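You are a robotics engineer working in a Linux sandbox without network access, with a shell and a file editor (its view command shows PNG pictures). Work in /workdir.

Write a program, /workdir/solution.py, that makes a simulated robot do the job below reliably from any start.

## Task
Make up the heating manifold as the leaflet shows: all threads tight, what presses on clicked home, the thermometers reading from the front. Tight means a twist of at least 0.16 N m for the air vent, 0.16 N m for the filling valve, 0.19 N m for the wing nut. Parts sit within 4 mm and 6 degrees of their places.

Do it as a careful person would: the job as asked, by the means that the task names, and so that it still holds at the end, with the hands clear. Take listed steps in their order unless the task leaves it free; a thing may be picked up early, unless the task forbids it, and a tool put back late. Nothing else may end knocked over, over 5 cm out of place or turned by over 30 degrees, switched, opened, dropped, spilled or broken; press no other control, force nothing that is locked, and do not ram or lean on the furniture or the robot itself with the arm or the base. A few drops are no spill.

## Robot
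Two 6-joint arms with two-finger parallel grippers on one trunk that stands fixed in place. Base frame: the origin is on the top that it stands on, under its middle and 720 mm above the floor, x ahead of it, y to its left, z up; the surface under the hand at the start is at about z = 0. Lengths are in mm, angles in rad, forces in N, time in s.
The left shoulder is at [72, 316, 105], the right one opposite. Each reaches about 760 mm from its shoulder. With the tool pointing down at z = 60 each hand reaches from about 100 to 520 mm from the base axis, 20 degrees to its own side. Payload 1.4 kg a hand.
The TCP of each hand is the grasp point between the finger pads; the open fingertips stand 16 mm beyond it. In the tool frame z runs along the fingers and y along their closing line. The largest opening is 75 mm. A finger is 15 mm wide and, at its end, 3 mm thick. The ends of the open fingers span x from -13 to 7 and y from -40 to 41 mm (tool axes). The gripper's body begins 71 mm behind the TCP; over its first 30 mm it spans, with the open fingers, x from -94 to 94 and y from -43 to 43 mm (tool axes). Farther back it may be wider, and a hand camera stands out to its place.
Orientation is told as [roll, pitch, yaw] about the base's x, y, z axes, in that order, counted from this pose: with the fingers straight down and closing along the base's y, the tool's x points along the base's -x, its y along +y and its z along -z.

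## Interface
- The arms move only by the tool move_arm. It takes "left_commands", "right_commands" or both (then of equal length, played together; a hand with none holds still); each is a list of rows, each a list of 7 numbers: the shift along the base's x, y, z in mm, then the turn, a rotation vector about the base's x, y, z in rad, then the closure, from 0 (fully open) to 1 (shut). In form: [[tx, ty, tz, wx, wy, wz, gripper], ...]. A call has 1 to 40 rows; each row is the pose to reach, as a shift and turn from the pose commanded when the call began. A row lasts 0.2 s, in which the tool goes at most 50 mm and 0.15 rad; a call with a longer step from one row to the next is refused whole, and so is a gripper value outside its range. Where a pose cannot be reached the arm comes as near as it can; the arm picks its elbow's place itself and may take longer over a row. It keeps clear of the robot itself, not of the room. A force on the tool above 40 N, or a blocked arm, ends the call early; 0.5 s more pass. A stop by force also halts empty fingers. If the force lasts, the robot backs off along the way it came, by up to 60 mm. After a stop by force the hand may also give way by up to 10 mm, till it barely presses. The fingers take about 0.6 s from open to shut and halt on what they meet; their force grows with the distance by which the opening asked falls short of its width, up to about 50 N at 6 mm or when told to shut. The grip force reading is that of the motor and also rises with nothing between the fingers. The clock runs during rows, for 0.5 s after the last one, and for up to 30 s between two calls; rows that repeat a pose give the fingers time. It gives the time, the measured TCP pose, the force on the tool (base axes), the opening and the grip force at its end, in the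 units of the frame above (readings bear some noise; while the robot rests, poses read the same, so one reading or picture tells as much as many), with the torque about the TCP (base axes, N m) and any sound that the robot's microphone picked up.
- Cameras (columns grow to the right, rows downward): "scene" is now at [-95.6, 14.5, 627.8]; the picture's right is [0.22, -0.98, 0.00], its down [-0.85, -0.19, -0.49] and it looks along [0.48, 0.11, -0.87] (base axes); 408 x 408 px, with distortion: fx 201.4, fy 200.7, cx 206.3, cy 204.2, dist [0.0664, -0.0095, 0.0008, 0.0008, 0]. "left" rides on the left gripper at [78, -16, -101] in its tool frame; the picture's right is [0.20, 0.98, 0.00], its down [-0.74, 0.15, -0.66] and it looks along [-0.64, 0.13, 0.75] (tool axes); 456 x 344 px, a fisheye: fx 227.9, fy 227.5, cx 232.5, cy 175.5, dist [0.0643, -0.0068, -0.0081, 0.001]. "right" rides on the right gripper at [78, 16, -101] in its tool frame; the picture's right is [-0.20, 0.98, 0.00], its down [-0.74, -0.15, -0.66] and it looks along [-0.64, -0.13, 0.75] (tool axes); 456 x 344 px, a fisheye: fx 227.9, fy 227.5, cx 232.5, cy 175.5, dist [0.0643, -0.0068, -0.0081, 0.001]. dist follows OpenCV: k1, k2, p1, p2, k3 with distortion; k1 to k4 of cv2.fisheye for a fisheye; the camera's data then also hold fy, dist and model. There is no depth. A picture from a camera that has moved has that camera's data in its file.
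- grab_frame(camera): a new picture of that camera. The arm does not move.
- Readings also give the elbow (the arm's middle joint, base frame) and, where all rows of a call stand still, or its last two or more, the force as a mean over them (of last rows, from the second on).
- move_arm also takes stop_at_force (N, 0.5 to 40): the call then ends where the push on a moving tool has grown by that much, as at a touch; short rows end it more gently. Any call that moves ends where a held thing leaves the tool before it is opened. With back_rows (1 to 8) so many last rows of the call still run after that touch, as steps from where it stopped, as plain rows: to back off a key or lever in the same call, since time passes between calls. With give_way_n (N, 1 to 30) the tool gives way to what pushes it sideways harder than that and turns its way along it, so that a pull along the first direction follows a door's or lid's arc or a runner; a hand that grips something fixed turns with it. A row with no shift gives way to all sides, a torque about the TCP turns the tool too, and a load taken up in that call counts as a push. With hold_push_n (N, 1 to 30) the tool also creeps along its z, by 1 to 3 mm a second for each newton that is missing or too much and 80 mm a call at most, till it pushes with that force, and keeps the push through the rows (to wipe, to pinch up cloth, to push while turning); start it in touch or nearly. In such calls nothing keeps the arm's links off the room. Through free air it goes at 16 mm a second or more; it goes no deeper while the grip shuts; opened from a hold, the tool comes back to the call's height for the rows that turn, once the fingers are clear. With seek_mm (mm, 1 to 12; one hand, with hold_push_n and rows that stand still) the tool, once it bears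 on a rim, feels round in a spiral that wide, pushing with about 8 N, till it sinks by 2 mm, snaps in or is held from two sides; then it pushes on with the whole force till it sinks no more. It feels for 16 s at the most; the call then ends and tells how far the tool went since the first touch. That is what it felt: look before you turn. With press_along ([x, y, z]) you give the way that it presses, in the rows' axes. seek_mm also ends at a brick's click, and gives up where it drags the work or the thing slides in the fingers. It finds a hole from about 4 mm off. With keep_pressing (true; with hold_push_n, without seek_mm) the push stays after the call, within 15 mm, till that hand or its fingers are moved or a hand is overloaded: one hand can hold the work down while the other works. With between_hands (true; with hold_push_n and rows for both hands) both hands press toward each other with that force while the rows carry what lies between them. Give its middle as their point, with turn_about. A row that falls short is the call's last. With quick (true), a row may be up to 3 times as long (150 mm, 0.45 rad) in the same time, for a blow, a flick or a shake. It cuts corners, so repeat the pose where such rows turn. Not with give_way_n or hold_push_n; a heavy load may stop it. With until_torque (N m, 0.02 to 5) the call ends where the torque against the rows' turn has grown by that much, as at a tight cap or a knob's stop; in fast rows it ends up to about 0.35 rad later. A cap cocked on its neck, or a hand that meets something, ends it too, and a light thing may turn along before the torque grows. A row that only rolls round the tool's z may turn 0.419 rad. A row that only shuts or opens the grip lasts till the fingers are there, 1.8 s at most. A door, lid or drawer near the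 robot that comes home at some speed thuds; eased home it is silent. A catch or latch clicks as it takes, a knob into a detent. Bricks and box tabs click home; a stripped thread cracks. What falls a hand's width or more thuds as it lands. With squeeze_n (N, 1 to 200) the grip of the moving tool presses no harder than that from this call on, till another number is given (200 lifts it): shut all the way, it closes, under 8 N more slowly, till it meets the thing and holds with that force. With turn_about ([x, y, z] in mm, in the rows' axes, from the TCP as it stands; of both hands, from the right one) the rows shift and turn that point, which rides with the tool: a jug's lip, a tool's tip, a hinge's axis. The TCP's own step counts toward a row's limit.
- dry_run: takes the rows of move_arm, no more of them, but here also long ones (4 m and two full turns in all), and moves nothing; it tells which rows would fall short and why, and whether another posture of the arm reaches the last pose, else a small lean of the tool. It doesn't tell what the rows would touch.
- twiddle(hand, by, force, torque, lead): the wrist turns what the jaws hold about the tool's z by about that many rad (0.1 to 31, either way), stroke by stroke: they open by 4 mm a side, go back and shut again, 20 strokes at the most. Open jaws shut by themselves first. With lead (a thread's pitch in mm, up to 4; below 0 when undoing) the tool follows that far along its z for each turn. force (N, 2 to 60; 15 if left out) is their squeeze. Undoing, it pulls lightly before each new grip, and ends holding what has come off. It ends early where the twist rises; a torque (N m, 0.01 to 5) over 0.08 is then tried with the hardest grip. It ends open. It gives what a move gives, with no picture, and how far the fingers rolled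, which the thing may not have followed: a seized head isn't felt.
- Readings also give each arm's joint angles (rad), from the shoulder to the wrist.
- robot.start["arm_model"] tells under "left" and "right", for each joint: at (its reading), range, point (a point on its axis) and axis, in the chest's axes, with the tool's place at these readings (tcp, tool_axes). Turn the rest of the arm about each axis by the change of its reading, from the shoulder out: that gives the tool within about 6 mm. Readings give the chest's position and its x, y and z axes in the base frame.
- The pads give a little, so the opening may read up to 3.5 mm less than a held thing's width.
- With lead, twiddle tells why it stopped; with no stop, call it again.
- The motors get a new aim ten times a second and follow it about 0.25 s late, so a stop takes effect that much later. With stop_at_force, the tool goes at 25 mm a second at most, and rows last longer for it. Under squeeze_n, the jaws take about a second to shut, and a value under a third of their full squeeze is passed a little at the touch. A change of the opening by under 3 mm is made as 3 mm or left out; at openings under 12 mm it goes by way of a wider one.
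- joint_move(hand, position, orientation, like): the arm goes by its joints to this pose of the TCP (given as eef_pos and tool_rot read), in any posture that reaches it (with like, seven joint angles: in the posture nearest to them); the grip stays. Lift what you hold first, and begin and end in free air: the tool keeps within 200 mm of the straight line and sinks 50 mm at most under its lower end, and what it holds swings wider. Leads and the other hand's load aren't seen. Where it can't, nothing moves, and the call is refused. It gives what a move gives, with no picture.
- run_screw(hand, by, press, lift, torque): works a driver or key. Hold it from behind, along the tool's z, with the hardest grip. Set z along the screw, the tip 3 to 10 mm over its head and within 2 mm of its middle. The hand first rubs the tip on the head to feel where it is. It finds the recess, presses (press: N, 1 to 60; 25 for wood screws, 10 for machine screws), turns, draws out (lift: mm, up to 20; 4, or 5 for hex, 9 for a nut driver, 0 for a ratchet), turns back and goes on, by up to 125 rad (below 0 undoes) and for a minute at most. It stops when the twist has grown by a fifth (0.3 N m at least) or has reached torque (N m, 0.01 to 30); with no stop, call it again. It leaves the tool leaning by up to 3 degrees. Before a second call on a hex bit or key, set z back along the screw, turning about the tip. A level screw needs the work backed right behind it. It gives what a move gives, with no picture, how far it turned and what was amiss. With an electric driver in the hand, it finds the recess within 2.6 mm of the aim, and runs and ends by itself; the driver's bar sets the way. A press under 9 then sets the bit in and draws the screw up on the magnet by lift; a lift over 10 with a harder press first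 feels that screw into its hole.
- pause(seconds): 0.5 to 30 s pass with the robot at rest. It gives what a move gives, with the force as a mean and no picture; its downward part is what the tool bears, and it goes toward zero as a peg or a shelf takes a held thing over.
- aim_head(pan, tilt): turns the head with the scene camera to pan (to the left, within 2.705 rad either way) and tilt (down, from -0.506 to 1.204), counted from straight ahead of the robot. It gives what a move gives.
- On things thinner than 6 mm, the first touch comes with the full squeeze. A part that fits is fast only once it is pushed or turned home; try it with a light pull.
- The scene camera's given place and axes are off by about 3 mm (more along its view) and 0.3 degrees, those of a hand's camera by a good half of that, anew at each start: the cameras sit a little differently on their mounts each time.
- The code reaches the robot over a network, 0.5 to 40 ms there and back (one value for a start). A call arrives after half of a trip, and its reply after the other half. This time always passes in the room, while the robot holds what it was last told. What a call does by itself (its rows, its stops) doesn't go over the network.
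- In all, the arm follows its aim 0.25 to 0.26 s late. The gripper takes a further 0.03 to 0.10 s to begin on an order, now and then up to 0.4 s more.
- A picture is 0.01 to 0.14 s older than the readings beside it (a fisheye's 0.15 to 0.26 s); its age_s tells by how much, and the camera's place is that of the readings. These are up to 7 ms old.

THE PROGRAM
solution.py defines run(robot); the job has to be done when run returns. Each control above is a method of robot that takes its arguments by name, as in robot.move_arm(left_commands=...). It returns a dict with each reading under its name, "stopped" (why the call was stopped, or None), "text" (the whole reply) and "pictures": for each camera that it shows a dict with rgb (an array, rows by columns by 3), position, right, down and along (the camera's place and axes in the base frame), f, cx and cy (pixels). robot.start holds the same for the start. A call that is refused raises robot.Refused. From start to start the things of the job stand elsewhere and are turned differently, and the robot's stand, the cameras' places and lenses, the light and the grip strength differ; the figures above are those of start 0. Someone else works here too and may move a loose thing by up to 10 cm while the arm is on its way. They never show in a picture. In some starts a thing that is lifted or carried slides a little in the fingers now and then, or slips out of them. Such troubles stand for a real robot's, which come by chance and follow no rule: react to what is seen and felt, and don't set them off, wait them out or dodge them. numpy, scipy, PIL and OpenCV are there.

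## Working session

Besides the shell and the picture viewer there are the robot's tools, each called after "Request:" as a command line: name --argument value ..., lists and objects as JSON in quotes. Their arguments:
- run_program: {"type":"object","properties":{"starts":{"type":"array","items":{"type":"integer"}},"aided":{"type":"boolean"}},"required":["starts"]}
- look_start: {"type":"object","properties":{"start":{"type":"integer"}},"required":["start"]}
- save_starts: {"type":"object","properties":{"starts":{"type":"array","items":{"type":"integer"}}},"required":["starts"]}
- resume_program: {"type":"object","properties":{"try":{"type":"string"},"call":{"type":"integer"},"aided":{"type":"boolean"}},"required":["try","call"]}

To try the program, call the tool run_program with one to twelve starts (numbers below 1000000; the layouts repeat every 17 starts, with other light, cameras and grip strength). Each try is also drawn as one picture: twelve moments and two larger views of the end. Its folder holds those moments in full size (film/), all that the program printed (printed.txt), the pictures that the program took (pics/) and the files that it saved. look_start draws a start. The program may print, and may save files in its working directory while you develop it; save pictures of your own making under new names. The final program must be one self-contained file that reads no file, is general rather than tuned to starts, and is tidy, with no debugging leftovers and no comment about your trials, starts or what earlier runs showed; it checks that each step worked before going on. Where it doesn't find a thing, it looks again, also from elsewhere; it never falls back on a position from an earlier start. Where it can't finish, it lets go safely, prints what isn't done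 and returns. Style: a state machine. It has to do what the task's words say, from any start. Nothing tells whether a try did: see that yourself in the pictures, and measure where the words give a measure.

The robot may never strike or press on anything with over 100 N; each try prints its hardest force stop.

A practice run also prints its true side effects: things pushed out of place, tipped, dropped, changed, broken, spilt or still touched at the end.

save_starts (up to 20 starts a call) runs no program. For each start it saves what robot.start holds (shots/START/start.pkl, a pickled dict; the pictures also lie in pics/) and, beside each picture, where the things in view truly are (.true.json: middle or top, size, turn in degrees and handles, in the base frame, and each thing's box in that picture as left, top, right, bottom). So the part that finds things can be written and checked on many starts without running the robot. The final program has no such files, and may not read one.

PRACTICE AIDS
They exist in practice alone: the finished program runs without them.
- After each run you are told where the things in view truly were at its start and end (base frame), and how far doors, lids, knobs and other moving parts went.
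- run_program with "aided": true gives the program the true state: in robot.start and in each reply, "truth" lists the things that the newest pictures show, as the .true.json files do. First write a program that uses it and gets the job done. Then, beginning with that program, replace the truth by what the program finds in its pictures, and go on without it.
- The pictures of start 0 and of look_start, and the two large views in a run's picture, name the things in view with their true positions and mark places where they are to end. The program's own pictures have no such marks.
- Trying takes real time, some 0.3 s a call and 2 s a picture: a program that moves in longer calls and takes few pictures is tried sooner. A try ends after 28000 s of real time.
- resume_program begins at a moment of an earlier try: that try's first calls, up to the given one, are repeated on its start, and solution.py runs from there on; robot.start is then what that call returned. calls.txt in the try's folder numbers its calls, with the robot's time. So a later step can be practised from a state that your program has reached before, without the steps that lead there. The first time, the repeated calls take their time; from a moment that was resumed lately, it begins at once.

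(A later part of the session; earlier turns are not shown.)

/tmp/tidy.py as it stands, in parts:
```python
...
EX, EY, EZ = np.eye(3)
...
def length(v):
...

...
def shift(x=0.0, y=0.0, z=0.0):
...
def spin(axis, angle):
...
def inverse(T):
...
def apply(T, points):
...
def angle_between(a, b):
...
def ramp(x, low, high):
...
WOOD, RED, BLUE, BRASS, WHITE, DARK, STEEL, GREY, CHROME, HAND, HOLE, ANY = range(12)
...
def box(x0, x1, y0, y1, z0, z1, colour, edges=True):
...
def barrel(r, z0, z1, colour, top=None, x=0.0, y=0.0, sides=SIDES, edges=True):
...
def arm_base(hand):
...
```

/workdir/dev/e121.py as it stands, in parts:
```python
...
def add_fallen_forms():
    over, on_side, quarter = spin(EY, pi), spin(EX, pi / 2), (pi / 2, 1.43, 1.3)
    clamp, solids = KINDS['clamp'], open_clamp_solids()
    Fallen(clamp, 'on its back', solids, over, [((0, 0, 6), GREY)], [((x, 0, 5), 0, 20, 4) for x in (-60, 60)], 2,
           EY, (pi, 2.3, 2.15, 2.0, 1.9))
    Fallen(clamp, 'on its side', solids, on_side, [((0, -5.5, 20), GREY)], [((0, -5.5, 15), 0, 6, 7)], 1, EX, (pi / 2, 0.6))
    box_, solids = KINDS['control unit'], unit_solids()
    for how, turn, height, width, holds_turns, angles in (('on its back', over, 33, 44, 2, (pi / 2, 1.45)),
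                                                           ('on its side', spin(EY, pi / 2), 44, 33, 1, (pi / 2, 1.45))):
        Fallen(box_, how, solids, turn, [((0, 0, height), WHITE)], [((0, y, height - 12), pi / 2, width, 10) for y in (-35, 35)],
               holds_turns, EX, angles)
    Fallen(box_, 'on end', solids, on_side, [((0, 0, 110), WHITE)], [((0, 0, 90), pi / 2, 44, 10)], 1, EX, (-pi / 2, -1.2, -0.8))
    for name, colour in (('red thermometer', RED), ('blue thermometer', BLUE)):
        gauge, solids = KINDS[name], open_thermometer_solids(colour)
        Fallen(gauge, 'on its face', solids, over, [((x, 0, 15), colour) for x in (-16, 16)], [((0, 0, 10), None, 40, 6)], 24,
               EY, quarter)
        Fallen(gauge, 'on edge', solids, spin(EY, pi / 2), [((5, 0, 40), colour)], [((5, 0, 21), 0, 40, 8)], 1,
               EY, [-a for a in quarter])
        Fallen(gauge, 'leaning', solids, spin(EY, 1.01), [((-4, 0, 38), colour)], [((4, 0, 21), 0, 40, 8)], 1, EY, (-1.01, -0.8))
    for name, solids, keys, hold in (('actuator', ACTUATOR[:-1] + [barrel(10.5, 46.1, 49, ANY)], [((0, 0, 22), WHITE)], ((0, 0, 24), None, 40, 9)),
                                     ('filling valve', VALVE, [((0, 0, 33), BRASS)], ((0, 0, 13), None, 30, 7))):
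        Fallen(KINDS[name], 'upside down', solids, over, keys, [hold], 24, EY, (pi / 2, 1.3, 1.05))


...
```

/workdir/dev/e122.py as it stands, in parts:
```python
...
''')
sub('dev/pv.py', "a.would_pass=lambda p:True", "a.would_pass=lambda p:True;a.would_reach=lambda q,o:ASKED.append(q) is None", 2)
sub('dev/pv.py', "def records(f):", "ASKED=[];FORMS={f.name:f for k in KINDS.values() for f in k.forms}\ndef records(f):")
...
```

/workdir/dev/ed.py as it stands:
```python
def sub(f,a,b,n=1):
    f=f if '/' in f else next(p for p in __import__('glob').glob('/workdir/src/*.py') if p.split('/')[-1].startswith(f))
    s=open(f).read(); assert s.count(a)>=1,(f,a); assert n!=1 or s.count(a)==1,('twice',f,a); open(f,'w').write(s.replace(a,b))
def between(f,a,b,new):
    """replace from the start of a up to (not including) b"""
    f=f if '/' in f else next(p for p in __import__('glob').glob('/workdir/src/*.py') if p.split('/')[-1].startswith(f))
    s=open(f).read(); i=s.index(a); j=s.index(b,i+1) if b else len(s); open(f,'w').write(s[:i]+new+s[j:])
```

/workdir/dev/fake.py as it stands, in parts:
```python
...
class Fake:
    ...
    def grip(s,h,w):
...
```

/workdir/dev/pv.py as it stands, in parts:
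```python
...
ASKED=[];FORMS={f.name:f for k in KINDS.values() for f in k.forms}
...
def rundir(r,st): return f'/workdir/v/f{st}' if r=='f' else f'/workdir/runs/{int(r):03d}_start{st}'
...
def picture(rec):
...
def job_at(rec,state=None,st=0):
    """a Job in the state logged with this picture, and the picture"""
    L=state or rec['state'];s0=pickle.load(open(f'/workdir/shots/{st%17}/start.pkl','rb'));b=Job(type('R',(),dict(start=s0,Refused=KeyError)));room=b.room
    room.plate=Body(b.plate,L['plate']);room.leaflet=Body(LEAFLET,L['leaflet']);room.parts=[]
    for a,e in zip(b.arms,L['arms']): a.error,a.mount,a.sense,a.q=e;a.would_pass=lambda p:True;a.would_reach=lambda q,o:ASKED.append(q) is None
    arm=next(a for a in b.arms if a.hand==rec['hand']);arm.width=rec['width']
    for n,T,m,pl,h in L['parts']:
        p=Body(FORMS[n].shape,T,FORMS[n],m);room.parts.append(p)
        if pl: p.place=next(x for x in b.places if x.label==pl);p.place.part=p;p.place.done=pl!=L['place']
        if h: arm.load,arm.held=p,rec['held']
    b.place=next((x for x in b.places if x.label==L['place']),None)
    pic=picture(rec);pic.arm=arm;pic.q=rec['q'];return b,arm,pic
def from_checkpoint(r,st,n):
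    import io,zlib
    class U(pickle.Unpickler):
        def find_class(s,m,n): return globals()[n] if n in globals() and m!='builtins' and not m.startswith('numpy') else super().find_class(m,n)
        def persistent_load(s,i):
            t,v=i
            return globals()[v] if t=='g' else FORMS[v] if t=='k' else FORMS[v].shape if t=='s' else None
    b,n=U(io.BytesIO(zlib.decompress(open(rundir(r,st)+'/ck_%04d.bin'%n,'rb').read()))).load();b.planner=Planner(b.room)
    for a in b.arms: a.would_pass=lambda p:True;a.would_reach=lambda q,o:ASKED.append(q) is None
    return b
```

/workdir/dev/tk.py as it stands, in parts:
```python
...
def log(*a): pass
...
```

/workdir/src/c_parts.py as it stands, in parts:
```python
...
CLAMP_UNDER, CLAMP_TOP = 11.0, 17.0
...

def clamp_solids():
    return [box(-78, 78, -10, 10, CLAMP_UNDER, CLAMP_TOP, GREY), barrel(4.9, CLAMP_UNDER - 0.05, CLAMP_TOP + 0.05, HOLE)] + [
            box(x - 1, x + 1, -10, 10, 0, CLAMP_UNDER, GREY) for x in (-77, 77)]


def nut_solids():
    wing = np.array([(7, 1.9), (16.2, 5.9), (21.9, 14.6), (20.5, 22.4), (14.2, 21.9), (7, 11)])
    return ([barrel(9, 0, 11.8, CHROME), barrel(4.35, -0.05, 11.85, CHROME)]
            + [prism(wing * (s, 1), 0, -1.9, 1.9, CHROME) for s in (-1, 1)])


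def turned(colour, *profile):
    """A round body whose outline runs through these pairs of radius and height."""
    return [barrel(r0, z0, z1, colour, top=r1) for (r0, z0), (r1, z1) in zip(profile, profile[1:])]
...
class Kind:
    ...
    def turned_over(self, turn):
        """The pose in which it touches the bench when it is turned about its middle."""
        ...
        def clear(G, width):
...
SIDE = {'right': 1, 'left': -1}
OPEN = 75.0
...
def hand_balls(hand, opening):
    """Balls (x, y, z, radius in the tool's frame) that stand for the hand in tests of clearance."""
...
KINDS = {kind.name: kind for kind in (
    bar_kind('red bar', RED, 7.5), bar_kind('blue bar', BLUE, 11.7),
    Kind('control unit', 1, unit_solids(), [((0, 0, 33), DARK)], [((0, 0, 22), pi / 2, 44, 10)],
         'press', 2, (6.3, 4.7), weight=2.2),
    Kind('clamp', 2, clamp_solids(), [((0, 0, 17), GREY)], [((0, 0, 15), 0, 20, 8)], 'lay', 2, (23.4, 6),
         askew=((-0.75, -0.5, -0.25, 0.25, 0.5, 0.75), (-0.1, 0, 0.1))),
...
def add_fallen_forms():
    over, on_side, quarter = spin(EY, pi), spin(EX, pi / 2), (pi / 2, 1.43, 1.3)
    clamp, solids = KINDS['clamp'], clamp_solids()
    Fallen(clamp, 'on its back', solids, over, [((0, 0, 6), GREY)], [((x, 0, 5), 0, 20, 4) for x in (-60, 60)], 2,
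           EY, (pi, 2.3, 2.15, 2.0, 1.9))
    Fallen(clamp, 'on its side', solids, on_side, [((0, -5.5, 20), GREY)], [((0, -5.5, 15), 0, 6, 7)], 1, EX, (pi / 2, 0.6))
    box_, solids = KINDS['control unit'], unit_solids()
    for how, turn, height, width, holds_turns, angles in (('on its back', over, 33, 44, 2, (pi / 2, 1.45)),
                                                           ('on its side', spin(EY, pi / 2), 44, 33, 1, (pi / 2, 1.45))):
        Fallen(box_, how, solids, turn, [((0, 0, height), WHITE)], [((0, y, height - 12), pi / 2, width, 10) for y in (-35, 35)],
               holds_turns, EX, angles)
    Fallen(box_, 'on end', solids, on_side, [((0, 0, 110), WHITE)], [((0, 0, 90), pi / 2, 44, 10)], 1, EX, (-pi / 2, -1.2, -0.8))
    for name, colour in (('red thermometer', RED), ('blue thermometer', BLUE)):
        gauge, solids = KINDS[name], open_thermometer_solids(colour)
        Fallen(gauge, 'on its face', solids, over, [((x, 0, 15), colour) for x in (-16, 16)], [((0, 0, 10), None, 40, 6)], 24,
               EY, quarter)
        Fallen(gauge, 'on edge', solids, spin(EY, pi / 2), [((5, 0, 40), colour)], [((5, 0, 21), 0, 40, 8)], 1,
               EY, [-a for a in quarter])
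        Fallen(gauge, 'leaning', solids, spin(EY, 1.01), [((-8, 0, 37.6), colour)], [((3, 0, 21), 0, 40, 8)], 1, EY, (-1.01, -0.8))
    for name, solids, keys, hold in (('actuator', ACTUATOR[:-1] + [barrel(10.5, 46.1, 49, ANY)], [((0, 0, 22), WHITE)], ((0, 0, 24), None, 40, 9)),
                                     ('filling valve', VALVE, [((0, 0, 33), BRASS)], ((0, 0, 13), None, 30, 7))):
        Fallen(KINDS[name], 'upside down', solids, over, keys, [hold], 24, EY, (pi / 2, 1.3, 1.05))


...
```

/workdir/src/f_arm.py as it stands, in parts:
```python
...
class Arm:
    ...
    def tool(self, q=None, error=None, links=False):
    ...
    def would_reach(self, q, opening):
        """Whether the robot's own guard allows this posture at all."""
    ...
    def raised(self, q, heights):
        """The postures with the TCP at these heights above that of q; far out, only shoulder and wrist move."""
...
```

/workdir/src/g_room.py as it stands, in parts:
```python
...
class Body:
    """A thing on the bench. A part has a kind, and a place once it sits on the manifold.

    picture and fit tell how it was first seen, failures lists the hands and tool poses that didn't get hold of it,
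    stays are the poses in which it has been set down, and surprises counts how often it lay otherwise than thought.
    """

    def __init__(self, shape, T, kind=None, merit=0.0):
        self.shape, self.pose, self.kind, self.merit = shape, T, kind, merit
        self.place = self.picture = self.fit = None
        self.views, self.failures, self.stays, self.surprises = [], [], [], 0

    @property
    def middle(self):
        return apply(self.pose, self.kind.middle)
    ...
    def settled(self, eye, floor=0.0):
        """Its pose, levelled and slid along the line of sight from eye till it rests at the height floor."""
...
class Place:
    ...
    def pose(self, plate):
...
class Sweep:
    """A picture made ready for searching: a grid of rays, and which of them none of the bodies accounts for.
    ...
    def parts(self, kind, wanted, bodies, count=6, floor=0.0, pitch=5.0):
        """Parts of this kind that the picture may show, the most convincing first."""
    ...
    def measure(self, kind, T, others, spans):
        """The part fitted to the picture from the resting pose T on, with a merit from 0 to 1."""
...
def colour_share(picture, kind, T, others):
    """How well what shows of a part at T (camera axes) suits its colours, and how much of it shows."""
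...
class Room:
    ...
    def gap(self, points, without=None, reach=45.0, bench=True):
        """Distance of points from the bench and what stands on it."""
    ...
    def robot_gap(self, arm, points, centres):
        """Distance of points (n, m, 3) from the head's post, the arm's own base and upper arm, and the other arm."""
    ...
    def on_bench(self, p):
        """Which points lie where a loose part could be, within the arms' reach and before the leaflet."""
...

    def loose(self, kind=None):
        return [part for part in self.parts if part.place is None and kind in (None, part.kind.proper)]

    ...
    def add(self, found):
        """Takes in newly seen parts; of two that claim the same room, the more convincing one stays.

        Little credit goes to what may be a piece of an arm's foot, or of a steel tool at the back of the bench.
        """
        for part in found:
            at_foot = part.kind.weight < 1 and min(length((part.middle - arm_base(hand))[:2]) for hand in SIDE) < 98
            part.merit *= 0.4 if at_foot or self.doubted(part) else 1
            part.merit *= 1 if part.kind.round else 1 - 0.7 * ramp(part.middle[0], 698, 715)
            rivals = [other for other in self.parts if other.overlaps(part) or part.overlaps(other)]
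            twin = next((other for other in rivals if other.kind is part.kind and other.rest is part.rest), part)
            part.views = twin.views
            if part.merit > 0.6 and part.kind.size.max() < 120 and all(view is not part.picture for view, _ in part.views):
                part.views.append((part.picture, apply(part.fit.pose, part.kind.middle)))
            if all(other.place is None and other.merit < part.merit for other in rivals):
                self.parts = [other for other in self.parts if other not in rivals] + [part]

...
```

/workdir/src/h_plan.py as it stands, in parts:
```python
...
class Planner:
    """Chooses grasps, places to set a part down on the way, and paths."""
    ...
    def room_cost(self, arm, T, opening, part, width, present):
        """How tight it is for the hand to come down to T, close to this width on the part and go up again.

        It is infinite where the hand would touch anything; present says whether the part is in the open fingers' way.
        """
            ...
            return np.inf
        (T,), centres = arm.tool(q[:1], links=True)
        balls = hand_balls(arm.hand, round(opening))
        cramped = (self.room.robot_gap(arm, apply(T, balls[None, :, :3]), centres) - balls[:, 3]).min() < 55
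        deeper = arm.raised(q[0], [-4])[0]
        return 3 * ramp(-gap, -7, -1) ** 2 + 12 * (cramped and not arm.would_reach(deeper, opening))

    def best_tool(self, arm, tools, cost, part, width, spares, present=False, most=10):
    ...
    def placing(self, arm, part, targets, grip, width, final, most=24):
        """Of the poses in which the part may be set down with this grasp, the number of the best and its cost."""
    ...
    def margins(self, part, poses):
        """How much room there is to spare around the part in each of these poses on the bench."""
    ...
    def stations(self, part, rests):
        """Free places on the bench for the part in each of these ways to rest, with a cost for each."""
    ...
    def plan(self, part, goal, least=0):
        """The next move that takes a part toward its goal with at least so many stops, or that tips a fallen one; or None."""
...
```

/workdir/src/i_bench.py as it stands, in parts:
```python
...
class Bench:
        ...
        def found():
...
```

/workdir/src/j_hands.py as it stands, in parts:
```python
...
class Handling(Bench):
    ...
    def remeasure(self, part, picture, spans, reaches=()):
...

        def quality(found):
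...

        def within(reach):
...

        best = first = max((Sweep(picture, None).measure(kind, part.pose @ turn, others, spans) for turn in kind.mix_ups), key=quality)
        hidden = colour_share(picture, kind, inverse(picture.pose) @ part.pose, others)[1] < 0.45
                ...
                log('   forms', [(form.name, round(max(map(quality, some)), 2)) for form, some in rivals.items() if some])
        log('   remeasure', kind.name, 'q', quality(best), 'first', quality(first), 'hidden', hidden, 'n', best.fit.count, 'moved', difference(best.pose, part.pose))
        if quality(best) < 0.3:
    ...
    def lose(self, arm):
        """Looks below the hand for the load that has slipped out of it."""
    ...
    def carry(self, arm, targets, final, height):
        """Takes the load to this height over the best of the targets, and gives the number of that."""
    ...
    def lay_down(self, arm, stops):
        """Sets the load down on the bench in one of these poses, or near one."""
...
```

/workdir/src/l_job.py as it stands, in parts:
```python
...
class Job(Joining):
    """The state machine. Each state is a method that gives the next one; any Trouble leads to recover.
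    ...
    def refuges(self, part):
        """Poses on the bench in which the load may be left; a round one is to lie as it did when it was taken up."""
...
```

View /workdir/v/a.png

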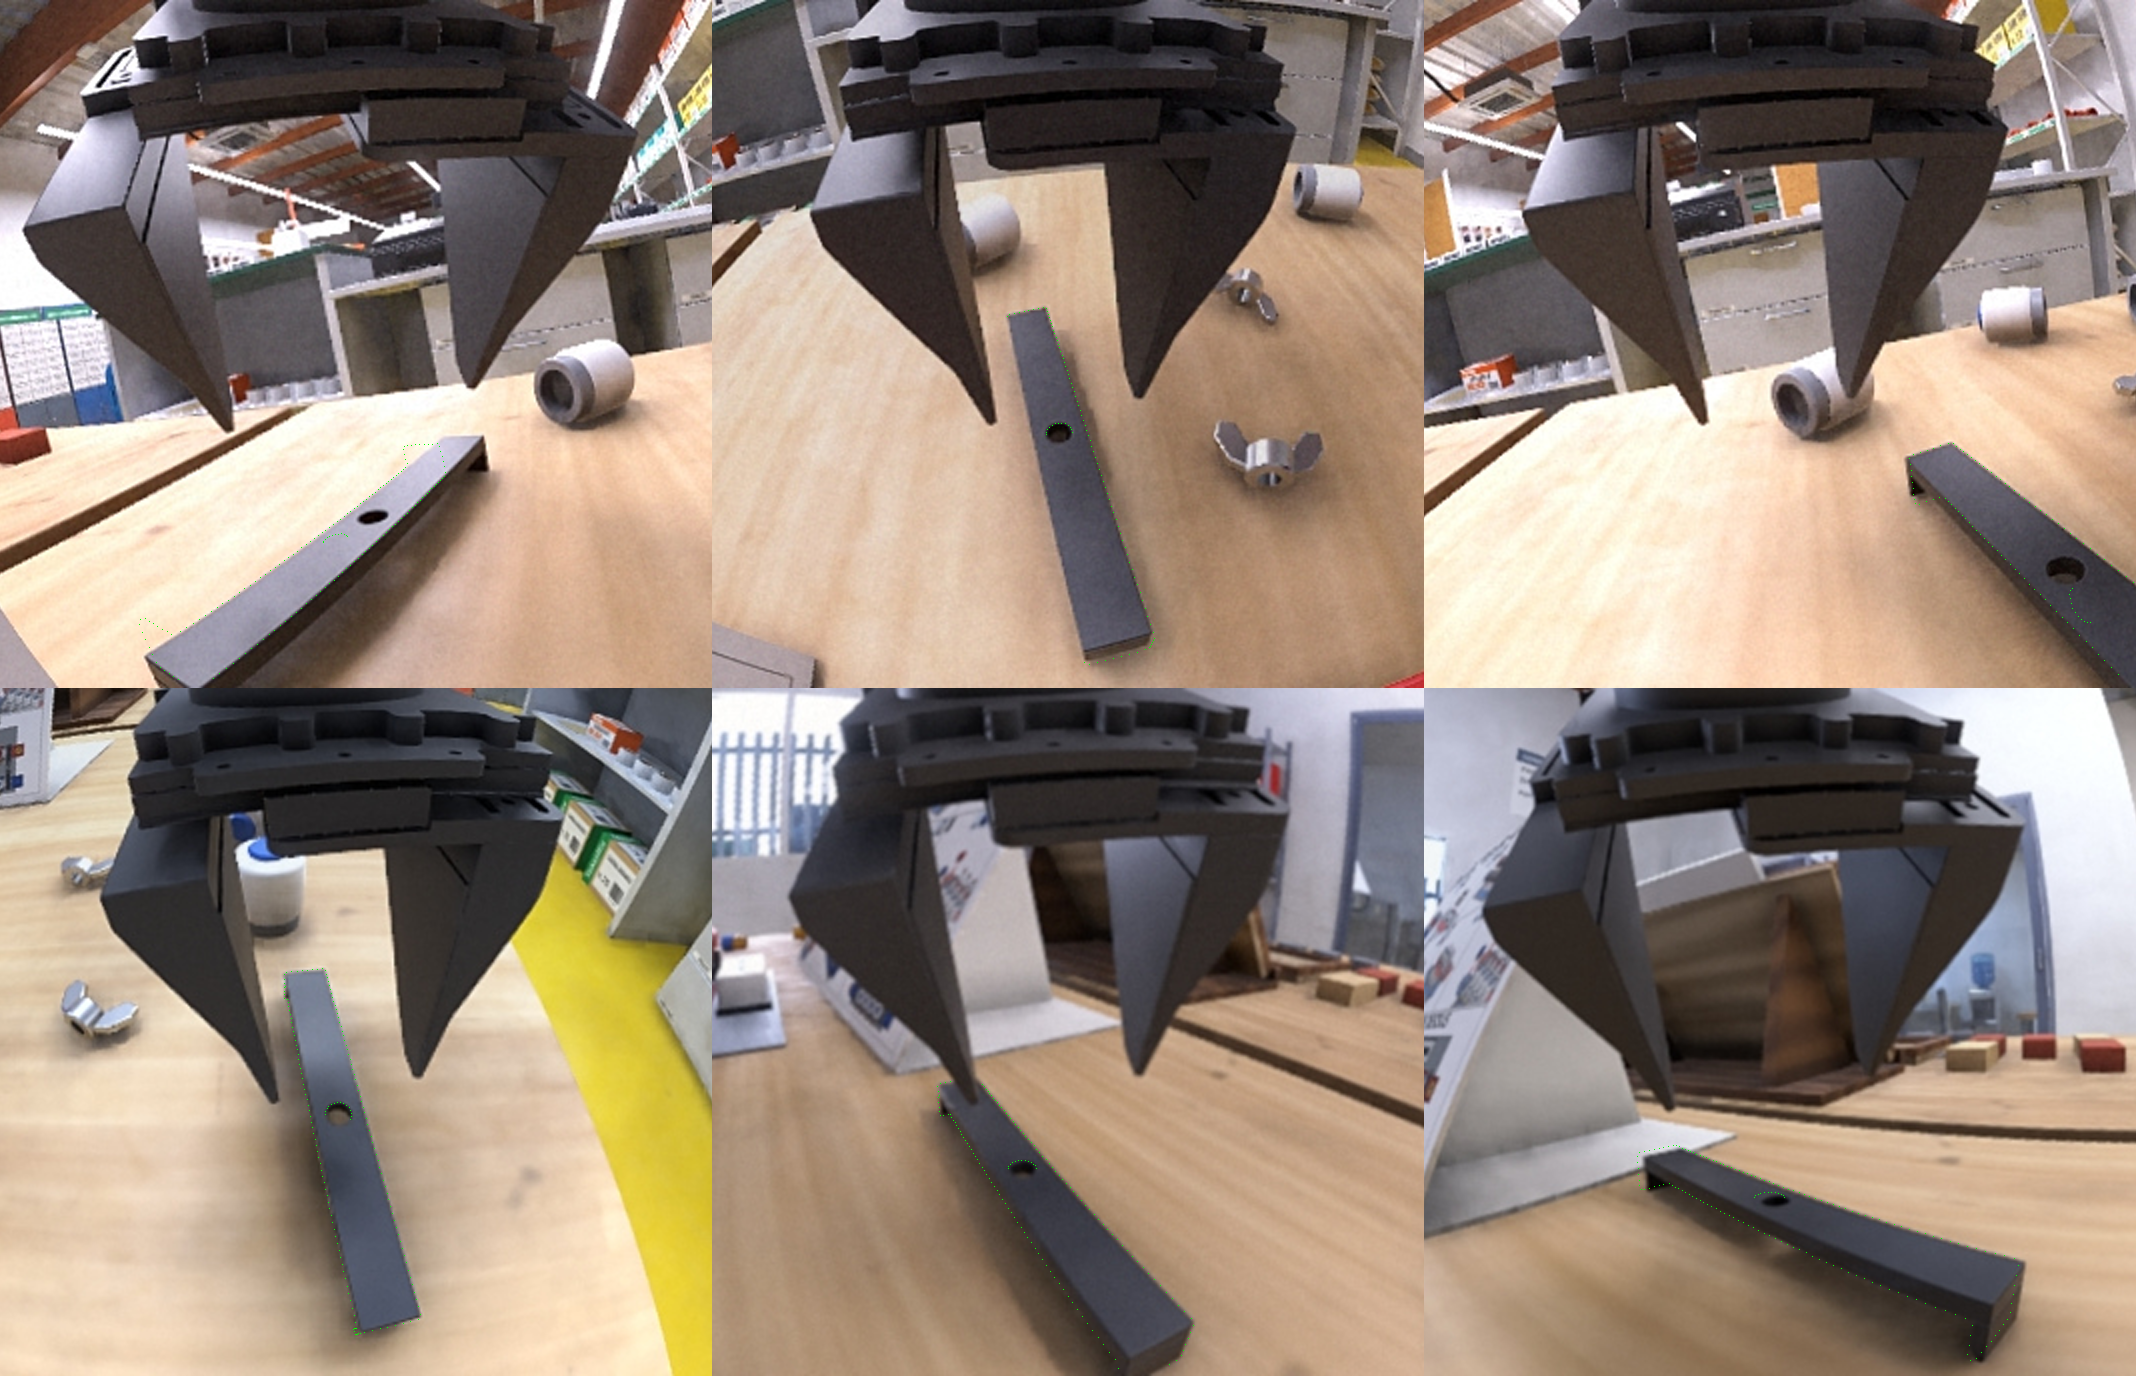

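```bash
cd /workdir; cat > dev/e124.py <<'E'
from ed import *
between('c_','def clamp_solids():','def nut_solids():','''def clamp_solids():
    return [box(-78, 78, -10, 10, CLAMP_TOP - 0.4, CLAMP_TOP, GREY), barrel(5, CLAMP_TOP, CLAMP_TOP + 0.05, HOLE),
            box(-77.9, 77.9, -9.9, 9.9, CLAMP_UNDER, CLAMP_TOP - 0.4, ANY)] + [
            box(x - 1, x + 1, -9.9, 9.9, 0, CLAMP_UNDER, ANY) for x in (-76.9, 76.9)]


def open_clamp_solids():
    """The clamp as it shows when it doesn't stand on its legs."""
    return [box(-77, 77, -10, 10, CLAMP_UNDER, CLAMP_TOP, GREY), barrel(4.8, CLAMP_UNDER - 0.05, CLAMP_TOP + 0.05, HOLE)] + [
            box(x - 1, x + 1, -10, 10, 0, CLAMP_UNDER, GREY) for x in (-76, 76)]


''')
sub('c_',"KINDS['clamp'], clamp_solids()","KINDS['clamp'], open_clamp_solids()")
sub('g_','''    stays are the poses in which it has been set down, and surprises counts how often it lay otherwise than thought.
''','''    stays are the poses in which it has been set down, and surprises counts how often it lay otherwise than thought.
    upset says that it was lost and found again, so that it may have fallen over.
''')
sub('g_','''self.stays, self.surprises = [], [], [], 0''','''self.stays, self.surprises, self.upset = [], [], [], 0, False''')
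sub('g_','''    def loose(self, kind=None):''','''    def afloat(self, part):
        """How far a part seems to float over, or sink into, what it rests on."""
        return abs(part.middle[2] - apply(part.rest, part.kind.middle)[2] - self.floor(part.middle))

    def loose(self, kind=None):''')
sub('i_','''            for part in found:
''','''            for part in found:
                if self.surveyed and len(kind.forms) > 1:
                    part.upset = True
                    part.merit *= (1 if part.kind is kind else 0.85) / (1 + (room.afloat(part) / 9) ** 2)
''')
between('j_','        best = first = max((Sweep','''        log('   remeasure',''','''        def credit(found):
            return quality(found) - 0.03 * self.room.afloat(found) + 0.08 * (found.kind is kind)

        best = first = max((Sweep(picture, None).measure(kind, part.pose @ turn, others, spans) for turn in kind.mix_ups), key=quality)
        hidden = colour_share(picture, kind, inverse(picture.pose) @ part.pose, others)[1] < 0.45
        forms = kind.forms if (part.upset or kind.round) and self.room.afloat(part) < 15 else [kind]
        doubtful = 1.0 if part.upset else 0.7 if len(forms) + len(kind.rests) > 2 else 0.3
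        for reach, enough in zip(reaches, (doubtful, 0.3)):
            if quality(best) < enough and not hidden:
                sweep, floor = Sweep(picture, bodies), self.room.floor(part.middle)
                rivals = [[best] * (form is best.kind) + sweep.parts(form, within(reach), bodies, 3, floor, 2 + reach / 50)
                          for form in forms]
                rivals = [max(some, key=lambda f: quality(f) * math.sqrt(f.fit.count) * (1.15 if f is first else 1))
                          for some in rivals if some]
                best = max((f for f in rivals if f.kind is best.kind or quality(f) > 0.55), key=credit)
                log('   forms', [(f.kind.name, round(quality(f), 2), round(self.room.afloat(f), 1)) for f in rivals]) if len(forms) > 1 else 0  # dev
''')
sub('dev/pv.py',"p=Body(FORMS[n].shape,T,FORMS[n],m);room.parts.append(p)","p=Body(FORMS[n].shape,T,FORMS[n],m);room.parts.append(p);b.calibrated=b.surveyed=True")
sub('dev/pv.py',"    for a in b.arms: a.would_pass","    b.surveyed=True\n    for p in b.room.parts: p.upset=getattr(p,'upset',False)\n    for a in b.arms: a.would_pass")
E
PYTHONPATH=dev python3 dev/e124.py; cd dev; cat > t112.py <<'E'
from pv import *
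st=int(sys.argv[1]);b=from_checkpoint(20,st,int(sorted(glob.glob(rundir(20,st)+'/ck_*'))[int(sys.argv[2])][-8:-4]));rng=np.random.default_rng(st)
for f in FORMS.values():
    if f is f.proper or 'blue' in f.name: continue
    for trial in range(3):
        while True:
            T=shift(rng.uniform(150,550),rng.uniform(-450,450),0)@spin(EZ,rng.uniform(0,7));p=Body(f.shape,T,f,0.8)
            if b.room.gap(apply(T,f.hull),bench=False).min()>15 and b.room.on_bench(T[None,:3,3])[0] and min(length((T[:3,3]-arm_base(h))[:2]) for h in SIDE)>130: break
        b.room.parts.append(p);t=time.time();ASKED.clear();m=b.planner.plan(p,None);b.room.parts.remove(p)
        s='NO PLAN'
        if m:
            G=f.grasps[m.number];k,c=b.planner.placing(m.arm,p,m.stops,G,f.widths[m.number],False,60)
            s='%s cost %.1f pick tilt %d loose %d'%(m.arm.hand,m.cost,np.degrees(angle_between(G[:3,2],-EZ)),f.loose[m.number])+(' NO PLACING' if k is None else ' tip %d tool %d at %s'%(np.degrees(angle_between(m.stops[k][:3,2],EZ)),np.degrees(angle_between((m.stops[k]@G)[:3,2],-EZ)),m.stops[k][:3,3].round()))
        print(f.name,T[:2,3].round(),s,'%.1fs'%(time.time()-t),'asked',len(ASKED),flush=True)
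E
timeout 550 python3 t112.py 54 3 > ../v/o1.txt 2>&1 & timeout 550 python3 t112.py 63 14 > ../v/o2.txt 2>&1; wait; cat ../v/o1.txt ../v/o2.txt
```

```text
control unit on its back [239.  17.] left cost 1.8 pick tilt 29 loose 0 tip 90 tool 60 at [263. 289.  55.] 0.4s asked 2
control unit on its back [234. 147.] right cost 1.2 pick tilt 37 loose 0 tip 90 tool 52 at [ 222. -150.   55.] 0.2s asked 3
control unit on its back [162. -53.] right cost 1.5 pick tilt 22 loose 0 tip 90 tool 67 at [197. -86.  55.] 1.3s asked 18
control unit on its side [186.  40.] left cost 1.4 pick tilt 22 loose 0 tip 90 tool 67 at [174.  89.  55.] 0.4s asked 7
control unit on its side [ 240. -153.] left cost 1.4 pick tilt 22 loose 0 tip 90 tool 67 at [ 136. -111.   55.] 0.3s asked 0
control unit on its side [164. -58.] left cost 1.4 pick tilt 37 loose 0 tip 90 tool 52 at [180. -47.  55.] 0.3s asked 0
control unit on end [262. 187.] left cost 1.2 pick tilt 45 loose 0 tip 90 tool 45 at [235. 125.  16.] 0.1s asked 2
control unit on end [202.  26.] left cost 1.5 pick tilt 45 loose 0 tip 90 tool 45 at [180.  20.  16.] 0.2s asked 2
control unit on end [ 230. -101.] left cost 3.1 pick tilt 45 loose 0 tip 90 tool 45 at [ 230. -105.   16.] 1.0s asked 0
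clamp on its back [267. 365.] left cost 3.4 pick tilt 29 loose 0 tip 123 tool 93 at [ 255. -199.   74.] 4.0s asked 46
clamp on its back [232. 376.] left cost 8.3 pick tilt 0 loose 0 tip 0 tool 0 at [255. 325.   0.] 4.3s asked 68
clamp on its back [153. 201.] left cost 3.8 pick tilt 29 loose 0 tip 123 tool 93 at [ 255. -193.   74.] 4.1s asked 74
clamp on its side [ 209. -265.] right cost 2.9 pick tilt 0 loose 0 tip 34 tool 34 at [ 188. -135.    5.] 2.9s asked 78
clamp on its side [231. -11.] right cost 2.9 pick tilt 0 loose 0 tip 34 tool 34 at [165. -17.   5.] 3.7s asked 59
clamp on its side [ 200. -301.] right cost 2.9 pick tilt 0 loose 0 tip 34 tool 34 at [ 188. -135.    5.] 3.5s asked 123
actuator upside down [ 184. -173.] right cost 2.6 pick tilt 37 loose 0 tip 90 tool 52 at [230. 175.  20.] 4.0s asked 230
actuator upside down [256. -47.] left cost 2.6 pick tilt 37 loose 0 tip 90 tool 52 at [193. 104.  20.] 4.1s asked 40
actuator upside down [275. -40.] left cost 2.6 pick tilt 37 loose 0 tip 90 tool 52 at [193. 104.  20.] 4.4s asked 42
red thermometer on its face [452. 370.] left cost 6.9 pick tilt 45 loose 0 tip 90 tool 45 at [162. 136.  20.] 3.4s asked 55
red thermometer on its face [251. 214.] right cost 1.9 pick tilt 37 loose 0 tip 90 tool 52 at [268. 175.  20.] 2.3s asked 69
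red thermometer on its face [257. -13.] right cost 1.9 pick tilt 37 loose 0 tip 90 tool 52 at [268. 175.  20.] 3.3s asked 32
red thermometer on edge [ 204. -258.] right cost 6.9 pick tilt 0 loose 0 tip 0 tool 0 at [ 205. -175.    0.] 2.4s asked 35
red thermometer on edge [426. 402.] left cost 4.8 pick tilt 52 loose 0 tip 90 tool 37 at [255. 370.  13.] 0.9s asked 0
red thermometer on edge [ 175. -218.] right cost 3.7 pick tilt 37 loose 0 tip 90 tool 52 at [250. 200.  13.] 1.5s asked 45
red thermometer leaning [202. 194.] left cost 0.7 pick tilt 29 loose 0 tip 57 tool 27 at [222. 175.   4.] 0.2s asked 4
red thermometer leaning [430. 395.] left cost 0.7 pick tilt 22 loose 0 tip 57 tool 35 at [264. 365.   4.] 0.3s asked 2
red thermometer leaning [ 459. -223.] right cost 0.7 pick tilt 22 loose 0 tip 57 tool 35 at [ 245. -209.    4.] 0.2s asked 0
filling valve upside down [407. 382.] left cost 1.3 pick tilt 29 loose 0 tip 74 tool 44 at [ 192. -197.   14.] 3.1s asked 20
filling valve upside down [525. 418.] left cost 1.7 pick tilt 22 loose 0 tip 74 tool 51 at [167. 128.  14.] 3.9s asked 34
filling valve upside down [221. 341.] left cost 0.8 pick tilt 29 loose 0 tip 74 tool 44 at [167. 128.  14.] 2.6s asked 37
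control unit on its back [374. 443.] left cost 1.4 pick tilt 22 loose 0 tip 90 tool 67 at [338. 289.  55.] 0.4s asked 0
control unit on its back [ 223. -113.] left cost 2.0 pick tilt 22 loose 0 tip 90 tool 67 at [288. 236.  55.] 0.8s asked 2
control unit on its back [ 259. -427.] right cost 1.4 pick tilt 22 loose 0 tip 90 tool 67 at [ 230. -134.   55.] 0.7s asked 8
control unit on its side [228. 382.] left cost 1.2 pick tilt 37 loose 0 tip 90 tool 52 at [277. 225.  55.] 0.4s asked 3
control unit on its side [305. 437.] left cost 1.2 pick tilt 37 loose 0 tip 90 tool 52 at [355. 103.  55.] 0.4s asked 0
control unit on its side [ 171. -376.] right cost 1.2 pick tilt 37 loose 0 tip 90 tool 52 at [ 491. -406.   55.] 0.4s asked 2
control unit on end [ 282. -390.] right cost 5.5 pick tilt 0 loose 0 tip 0 tool 0 at [ 230. -400.    0.] 0.9s asked 2
control unit on end [179. 166.] right cost 1.2 pick tilt 45 loose 0 tip 90 tool 45 at [180. 180.  16.] 0.3s asked 0
control unit on end [ 378. -436.] right cost 3.3 pick tilt 52 loose 0 tip 90 tool 37 at [ 353. -422.   16.] 0.7s asked 0
clamp on its back [221. 409.] left cost 3.4 pick tilt 29 loose 0 tip 123 tool 93 at [ 180. -193.   74.] 6.1s asked 57
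clamp on its back [ 475. -408.] right cost 5.9 pick tilt 37 loose 0 tip 123 tool 85 at [ 230. -499.   74.] 5.3s asked 55
clamp on its back [255. 337.] left cost 3.4 pick tilt 29 loose 0 tip 123 tool 93 at [ 180. -193.   74.] 7.3s asked 66
clamp on its side [525. 111.] left cost 3.0 pick tilt 14 loose 0 tip 34 tool 37 at [195.  83.   5.] 4.4s asked 42
clamp on its side [247. 270.] left cost 2.9 pick tilt 0 loose 0 tip 34 tool 34 at [195.  83.   5.] 4.6s asked 67
clamp on its side [545. 436.] left cost 2.9 pick tilt 0 loose 0 tip 34 tool 34 at [297. 135.   5.] 4.1s asked 52
actuator upside down [ 260. -175.] left cost 2.6 pick tilt 37 loose 0 tip 90 tool 52 at [159. -37.  20.] 4.2s asked 74
actuator upside down [ 224. -307.] right cost 2.6 pick tilt 37 loose 0 tip 90 tool 52 at [ 154. -550.   20.] 2.5s asked 154
actuator upside down [277. 335.] left cost 2.7 pick tilt 37 loose 0 tip 90 tool 52 at [243.  79.  20.] 2.5s asked 46
red thermometer on its face [205. -63.] right cost 1.9 pick tilt 37 loose 0 tip 90 tool 52 at [ 241. -393.   20.] 3.2s asked 63
red thermometer on its face [269. 302.] left cost 1.9 pick tilt 37 loose 0 tip 90 tool 52 at [169. -32.  20.] 1.9s asked 45
red thermometer on its face [ 159. -431.] right cost 1.9 pick tilt 37 loose 0 tip 90 tool 52 at [ 462. -464.   20.] 1.9s asked 74
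red thermometer on edge [ 272. -417.] right cost 4.8 pick tilt 52 loose 0 tip 90 tool 37 at [ 265. -433.   13.] 0.8s asked 0
red thermometer on edge [ 250. -298.] right cost 3.7 pick tilt 37 loose 0 tip 90 tool 52 at [ 195. -108.   13.] 1.5s asked 28
red thermometer on edge [268. -40.] right cost 6.9 pick tilt 0 loose 0 tip 0 tool 0 at [230.   0.   0.] 3.0s asked 31
red thermometer leaning [ 515. -446.] right cost 5.6 pick tilt 7 loose 0 tip 0 tool 7 at [ 480. -425.    0.] 1.3s asked 1
red thermometer leaning [ 272. -338.] right cost 1.6 pick tilt 7 loose 0 tip 57 tool 50 at [ 320. -416.    4.] 0.5s asked 2
red thermometer leaning [465. 347.] left cost 0.7 pick tilt 22 loose 0 tip 57 tool 35 at [355. 108.   4.] 0.3s asked 0
filling valve upside down [ 524. -403.] right cost 0.8 pick tilt 29 loose 0 tip 74 tool 44 at [193.  47.  14.] 2.9s asked 17
filling valve upside down [ 205. -105.] right cost 0.8 pick tilt 29 loose 0 tip 74 tool 44 at [ 377. -462.   14.] 2.9s asked 4
filling valve upside down [ 274. -201.] right cost 0.8 pick tilt 29 loose 0 tip 74 tool 44 at [ 268. -472.   14.] 4.4s asked 20
```

```bash
cd /workdir; PYTHONPATH=dev python3 - <<'E'
from ed import *
sub('h_','''        (T,), centres = arm.tool(q[:1], links=True)
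        balls = hand_balls(arm.hand, round(opening))
        cramped = (self.room.robot_gap(arm, apply(T, balls[None, :, :3]), centres) - balls[:, 3]).min() < 55
        deeper = arm.raised(q[0], [-4])[0]
        return 3 * ramp(-gap, -7, -1) ** 2 + 12 * (cramped and not arm.would_reach(deeper, opening))
''','''        return 3 * ramp(-gap, -7, -1) ** 2 + 12 * (present and self.guarded(arm, q[0], opening))

    def guarded(self, arm, q, opening):
        """Whether the hand is so near to the robot itself in this posture that its guard would object."""
        (T, centres), balls = arm.tool(q[None], links=True), hand_balls(arm.hand, round(opening))
        gap = (self.room.robot_gap(arm, apply(T, balls[:, :3]), centres) - balls[:, 3]).min()
        return gap < 55 and not arm.would_reach(arm.raised(q, [-4])[0], opening)
''')
E
cat > dev/drop.py <<'E'

MOST_TIME, MOST_TRIES = 1750, 14
_sv, _pick = Job.survey, Job.pick
def survey2(b):
    _sv(b); b.shifts = 10; b.rng = rng = np.random.default_rng(int(abs(b.robot.start['left_eef_pos'][0]) * 10))
    near = lambda p: min(length((p.middle - arm_base(h))[:2]) for h in SIDE)
    A = sorted([p for p in b.room.loose(KINDS['actuator']) if p.merit > 0.45], key=near)
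    labels = list(rng.permutation(['red thermometer', 'blue thermometer', 'left clamp'])) + list(rng.permutation(['control unit', 'filling valve', 'actuator 1', 'red bar']))
    if A and near(A[0]) < 135:
        labels.remove('actuator 1'); labels.insert(0, 'actuator 1')
        for p in b.room.loose(KINDS['actuator']):
            if p is not A[0]: p.merit = min(p.merit, 0.15)
    b.places = [next(p for p in b.places if p.label == l) for l in labels]
    for k, p in enumerate(b.places): p.step, p.drops = k, 0
    log('TESTS', labels); return b.choose
def pick2(b):
    s = _pick(b)
    return s if b.move.part.kind is not b.move.part.kind.proper else b.drop
def drop(b):
    arm, part, place, rng = b.move.arm, b.move.part, b.place, b.rng; kind = part.kind
    log('HELD PROPER', kind.name, 'drops', place.drops)
    if place.drops >= (2 if 'thermo' in kind.name or 'clamp' in kind.name else 1):
        place.done = True; b.move.stops = b.refuges(part); b.lay_down(arm, b.move.stops); return b.choose
    place.drops += 1
    real = place.drops == 2 or 'bar' in kind.name
    if real: turns, h = [np.linalg.inv(shift(*part.pose[:3, 3])) @ part.settled(part.middle + EZ)], 110
    elif 'thermo' in kind.name: turns, h = [spin(EY, a) @ spin(EZ, z) for a in (rng.choice([1.2, 1.5, 1.9]),) for z in np.arange(0, 6.2, 0.26)], 70
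    elif 'clamp' in kind.name: turns, h = [spin(EX, a) for a in (1.15, -1.15)], 70
    elif 'unit' in kind.name: turns, h = [spin(EY, a) for a in (1.1, -1.1)], 60
    else: turns, h = [spin(EY, 2.85) @ spin(EZ, z) for z in np.arange(0, 6.2, 0.26)], 12
    (P,), costs = b.planner.stations(part, [kind.rests[-1]])
    P = P[np.argsort(-b.planner.margins(part, P) + rng.uniform(0, 10, len(P)))[:40]]
    T = np.array([shift(*p[:2, 3], h) @ spin(EZ, rng.uniform(0, 7)) @ kind.turned_over(shift(*-t[:3, 3]) @ t) for p in P for t in turns for _ in range(1 + 4 * (len(turns) < 3))])
    for extra in (0, 30, 60):
        try: k = b.carry(arm, shift(z=extra) @ T, False, 5); break
        except NoWay: k = None
    log('DROP', kind.name, 'real' if real else 'forced', 'tilt', angle_between((arm.tool() @ arm.held)[:3, 2], EZ), 'at', apply(arm.tool() @ arm.held, kind.middle))
    for p in b.room.loose(kind):
        if p is not part: p.merit = min(p.merit, 0.15)
    if kind.count > 1: b.planner.ignore = [p for p in b.room.loose(kind) if p is not part]
    arm.grip(OPEN); b.lose(arm); place.tries = 0
    return b.choose
_plan = Planner.plan
def plan2(s, part, goal, least=0):
    if part.kind is part.kind.proper and any(length(p.middle - part.middle) < 25 for p in getattr(s, 'ignore', ())): return None
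    return _plan(s, part, goal, least)
Planner.plan = plan2
Job.survey, Job.pick, Job.drop = survey2, pick2, drop
Job.choose = _choose
E
cat dev/mk.sh; dev/mk.sh dev/logger.py dev/drop.py; cat dev/fake.py | head -70
```

```text
#!/bin/bash
# usage: mk.sh [extra dev files appended]
cd /workdir; cat src/*.py "$@" > solution.py
"""offline stand-in robot: python3 dev/fake.py START [program]"""
import sys,os,pickle,json,glob,time
sys.path.insert(0,'/workdir/dev')
from tk import *
COL={WOOD:(205,172,140),RED:(190,35,30),BLUE:(40,80,200),BRASS:(200,160,60),WHITE:(235,235,235),DARK:(45,45,48),STEEL:(185,185,188),GREY:(150,150,152),HAND:(35,35,35),CHROME:(120,120,125),HOLE:(120,120,120),ANY:(170,170,170)}
NAMES={'red-ended bar':'red bar','blue-ended bar':'blue bar'}
def layout(st):
    f=f'/workdir/v/layouts.pkl'
    L=pickle.load(open(f,'rb')) if os.path.exists(f) else {}
    if st%17 in L: return L[st%17]
    from crops import truth
    parts=[]
    for t in truth(st):
        n=NAMES.get(t['name'],t['name'])
        if n not in KINDS: continue
        if 'thermo' in n: t['yaw']+=90
        k=KINDS[n];rest=k.rests[-1] if len(k.rests)>1 and abs(t['centre'][2]-k.middle[2])>1.9 or n=='wing nut' else k.rests[0]
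        m=apply(rest,k.middle);parts.append((n,shift(t['centre'][0],t['centre'][1])@spin(EZ,np.radians(t['yaw']+90*('bar' in n or 'unit' in n or 'clamp' in n)))@shift(-m[0],-m[1])@rest))
    y={0:55,1:-46,4:-150}[st%17]
    return dict(plate=shift(402,y),leaflet=shift(605,y-20),parts=parts)
class Thing:
    def __init__(s,n,T): s.kind=KINDS[n];s.shape=s.kind.shape;s.pose=T;s.hand=None;s.fixed=False
class Fake:
    class Refused(Exception): pass
    def __init__(s,st):
        s.rng=np.random.default_rng(st);s.s0=pickle.load(open(f'/workdir/shots/{st%17}/start.pkl','rb'));L=layout(st)
        s.things=[Thing(*p[:2]) for p in L['parts']];s.plate=L['plate'];s.fixed=[(Shape(plate_solids()),L['plate']),(LEAFLET,L['leaflet'])]
        s.t=0;s.pan=0.222;s.arm={}
        for h in SIDE:
            a=Arm(type('R',(),dict(start=s.s0)),h);a.error=USUAL_ERROR+np.r_[s.rng.normal(size=6),np.random.default_rng(st).normal(size=9)]*ERROR_SPREAD*.6
            a.nominal=a.mount;a.mount=nudged(a.mount,s.rng.normal(size=6)*[1.5,1.5,1.5,.002,.002,.002]);a.cmd=forward(h,a.q);a.moment=np.zeros(3);s.arm[h]=a
        s.rays={};s.start=s.reply();s.start['pictures']=s.s0['pictures'];s.clock=time.process_time()
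    def reply(s,stopped=None,text=''):
        o=dict(stopped=stopped,text=text,t=s.t)
        for h,a in s.arm.items():
            T=forward(h,a.q);o.update({h+'_joint angles':np.insert(a.q,2,0).round(3),h+'_eef_pos':T[:3,3].round(1),h+'_tool_rot':np.round(roll_pitch_yaw(T),3),h+'_width':a.width,h+'_force':s.rng.normal(size=3)*.5,h+'_mean force':s.rng.normal(size=3)*.2,h+'_moment':a.moment,h+'_grasp_force':20.0*any(t.hand==h for t in s.things)})
        if getattr(s,'heard',None): o['heard']=s.heard;s.heard=None
        s.clock=time.process_time();return o
    def think(s): s.t+=min(30,time.process_time()-s.clock)
    def step(s,h,T):
        a=s.arm[h];aim=backward(h,T)
        if leeway(aim)<0: return 'falls short'
        a.load=next((t for t in s.things if t.hand==h),None);a.held=a.load and a.load.held;aim=aim-a.bearing(aim)/STIFFNESS+0.2*(a.friction(aim)-FRICTION)
        fr=a.friction(aim)+s.rng.normal(size=6)*.001;q=np.clip(a.q,aim-fr,aim+fr);q=np.where(np.abs(aim-a.aim)>1e-3,q,a.q);a.aim=aim
        q0=a.q;a.sense=np.clip(a.sense+(q-a.q)/PLAY,-1,1);a.q=q;a.cmd=T;a.moment=np.zeros(3)
        for t in s.things:
            if t.hand==h:
                P=inverse(s.plate)@a.tool()@t.held;pl=min((p for p in leaflet_places() if p.kind is t.kind),key=lambda p:length((p.pose(Body(None,np.eye(4)))-P)[:2,3]));S=pl.pose(Body(None,np.eye(4)));off=length((S-P)[:2,3])
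                if off<12:
                    t.inside=getattr(t,'inside',False) and P[2,3]<S[2,3]+t.kind.entry or off<3.2
                    if t.inside and t.kind.joint=='screw': t.turned=getattr(t,'turned',0)-wrap(heading((a.tool()@t.held)[:3,0])-heading(t.pose[:3,0]));a.moment[2]=.7*(t.turned>8)
                    fl=S[2,3]+(t.kind.entry if not t.inside else max(0,5-getattr(t,'turned',0)) if t.kind.joint=='screw' else 0)
                    if t.inside and t.kind.joint=='press' and P[2,3]<fl-8: s.heard='snap'
                    for _ in range(3):
                        pen=fl-(inverse(s.plate)@a.tool()@t.held)[2,3]
                        if pen>0: a.q=a.q+np.eye(6)[1]*pen/a.sink(a.q,t.held[:3,3])
                    if t.inside and P[2,3]<fl+1:
                        for _ in range(2): a.q=a.q+np.r_[0,0,0,np.linalg.lstsq(a.rates(a.q,t.held[:3,3])[:2,3:5],(s.plate@S-a.tool()@t.held)[:2,3],rcond=None)[0],0]
        tool=a.tool()
        for t in s.things:
            if t.hand==h: t.pose=tool@t.held
        P=hand_balls(h,round(a.width));p=apply(tool,P[:,:3]);g=(p[:,2]-P[:,3]).min();w='table'
        for sh,B,n in [(*f,'fixture') for f in s.fixed]+[(t.shape,t.pose,t.kind.name) for t in s.things if t.hand!=h]:
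            d=(sh.distance(apply(inverse(B),p),40)-P[:,3]).min()
            if d<g: g,w=d,n
        if g<-1.5: print('   FAKE: %s hand %.1f into %s at t=%.0f'%(h,g,w,s.t))
    def grip(s,h,w):
        a=s.arm[h];tool=a.tool();mine=[t for t in s.things if t.hand==h]
        if mine:
            t=mine[0]
```

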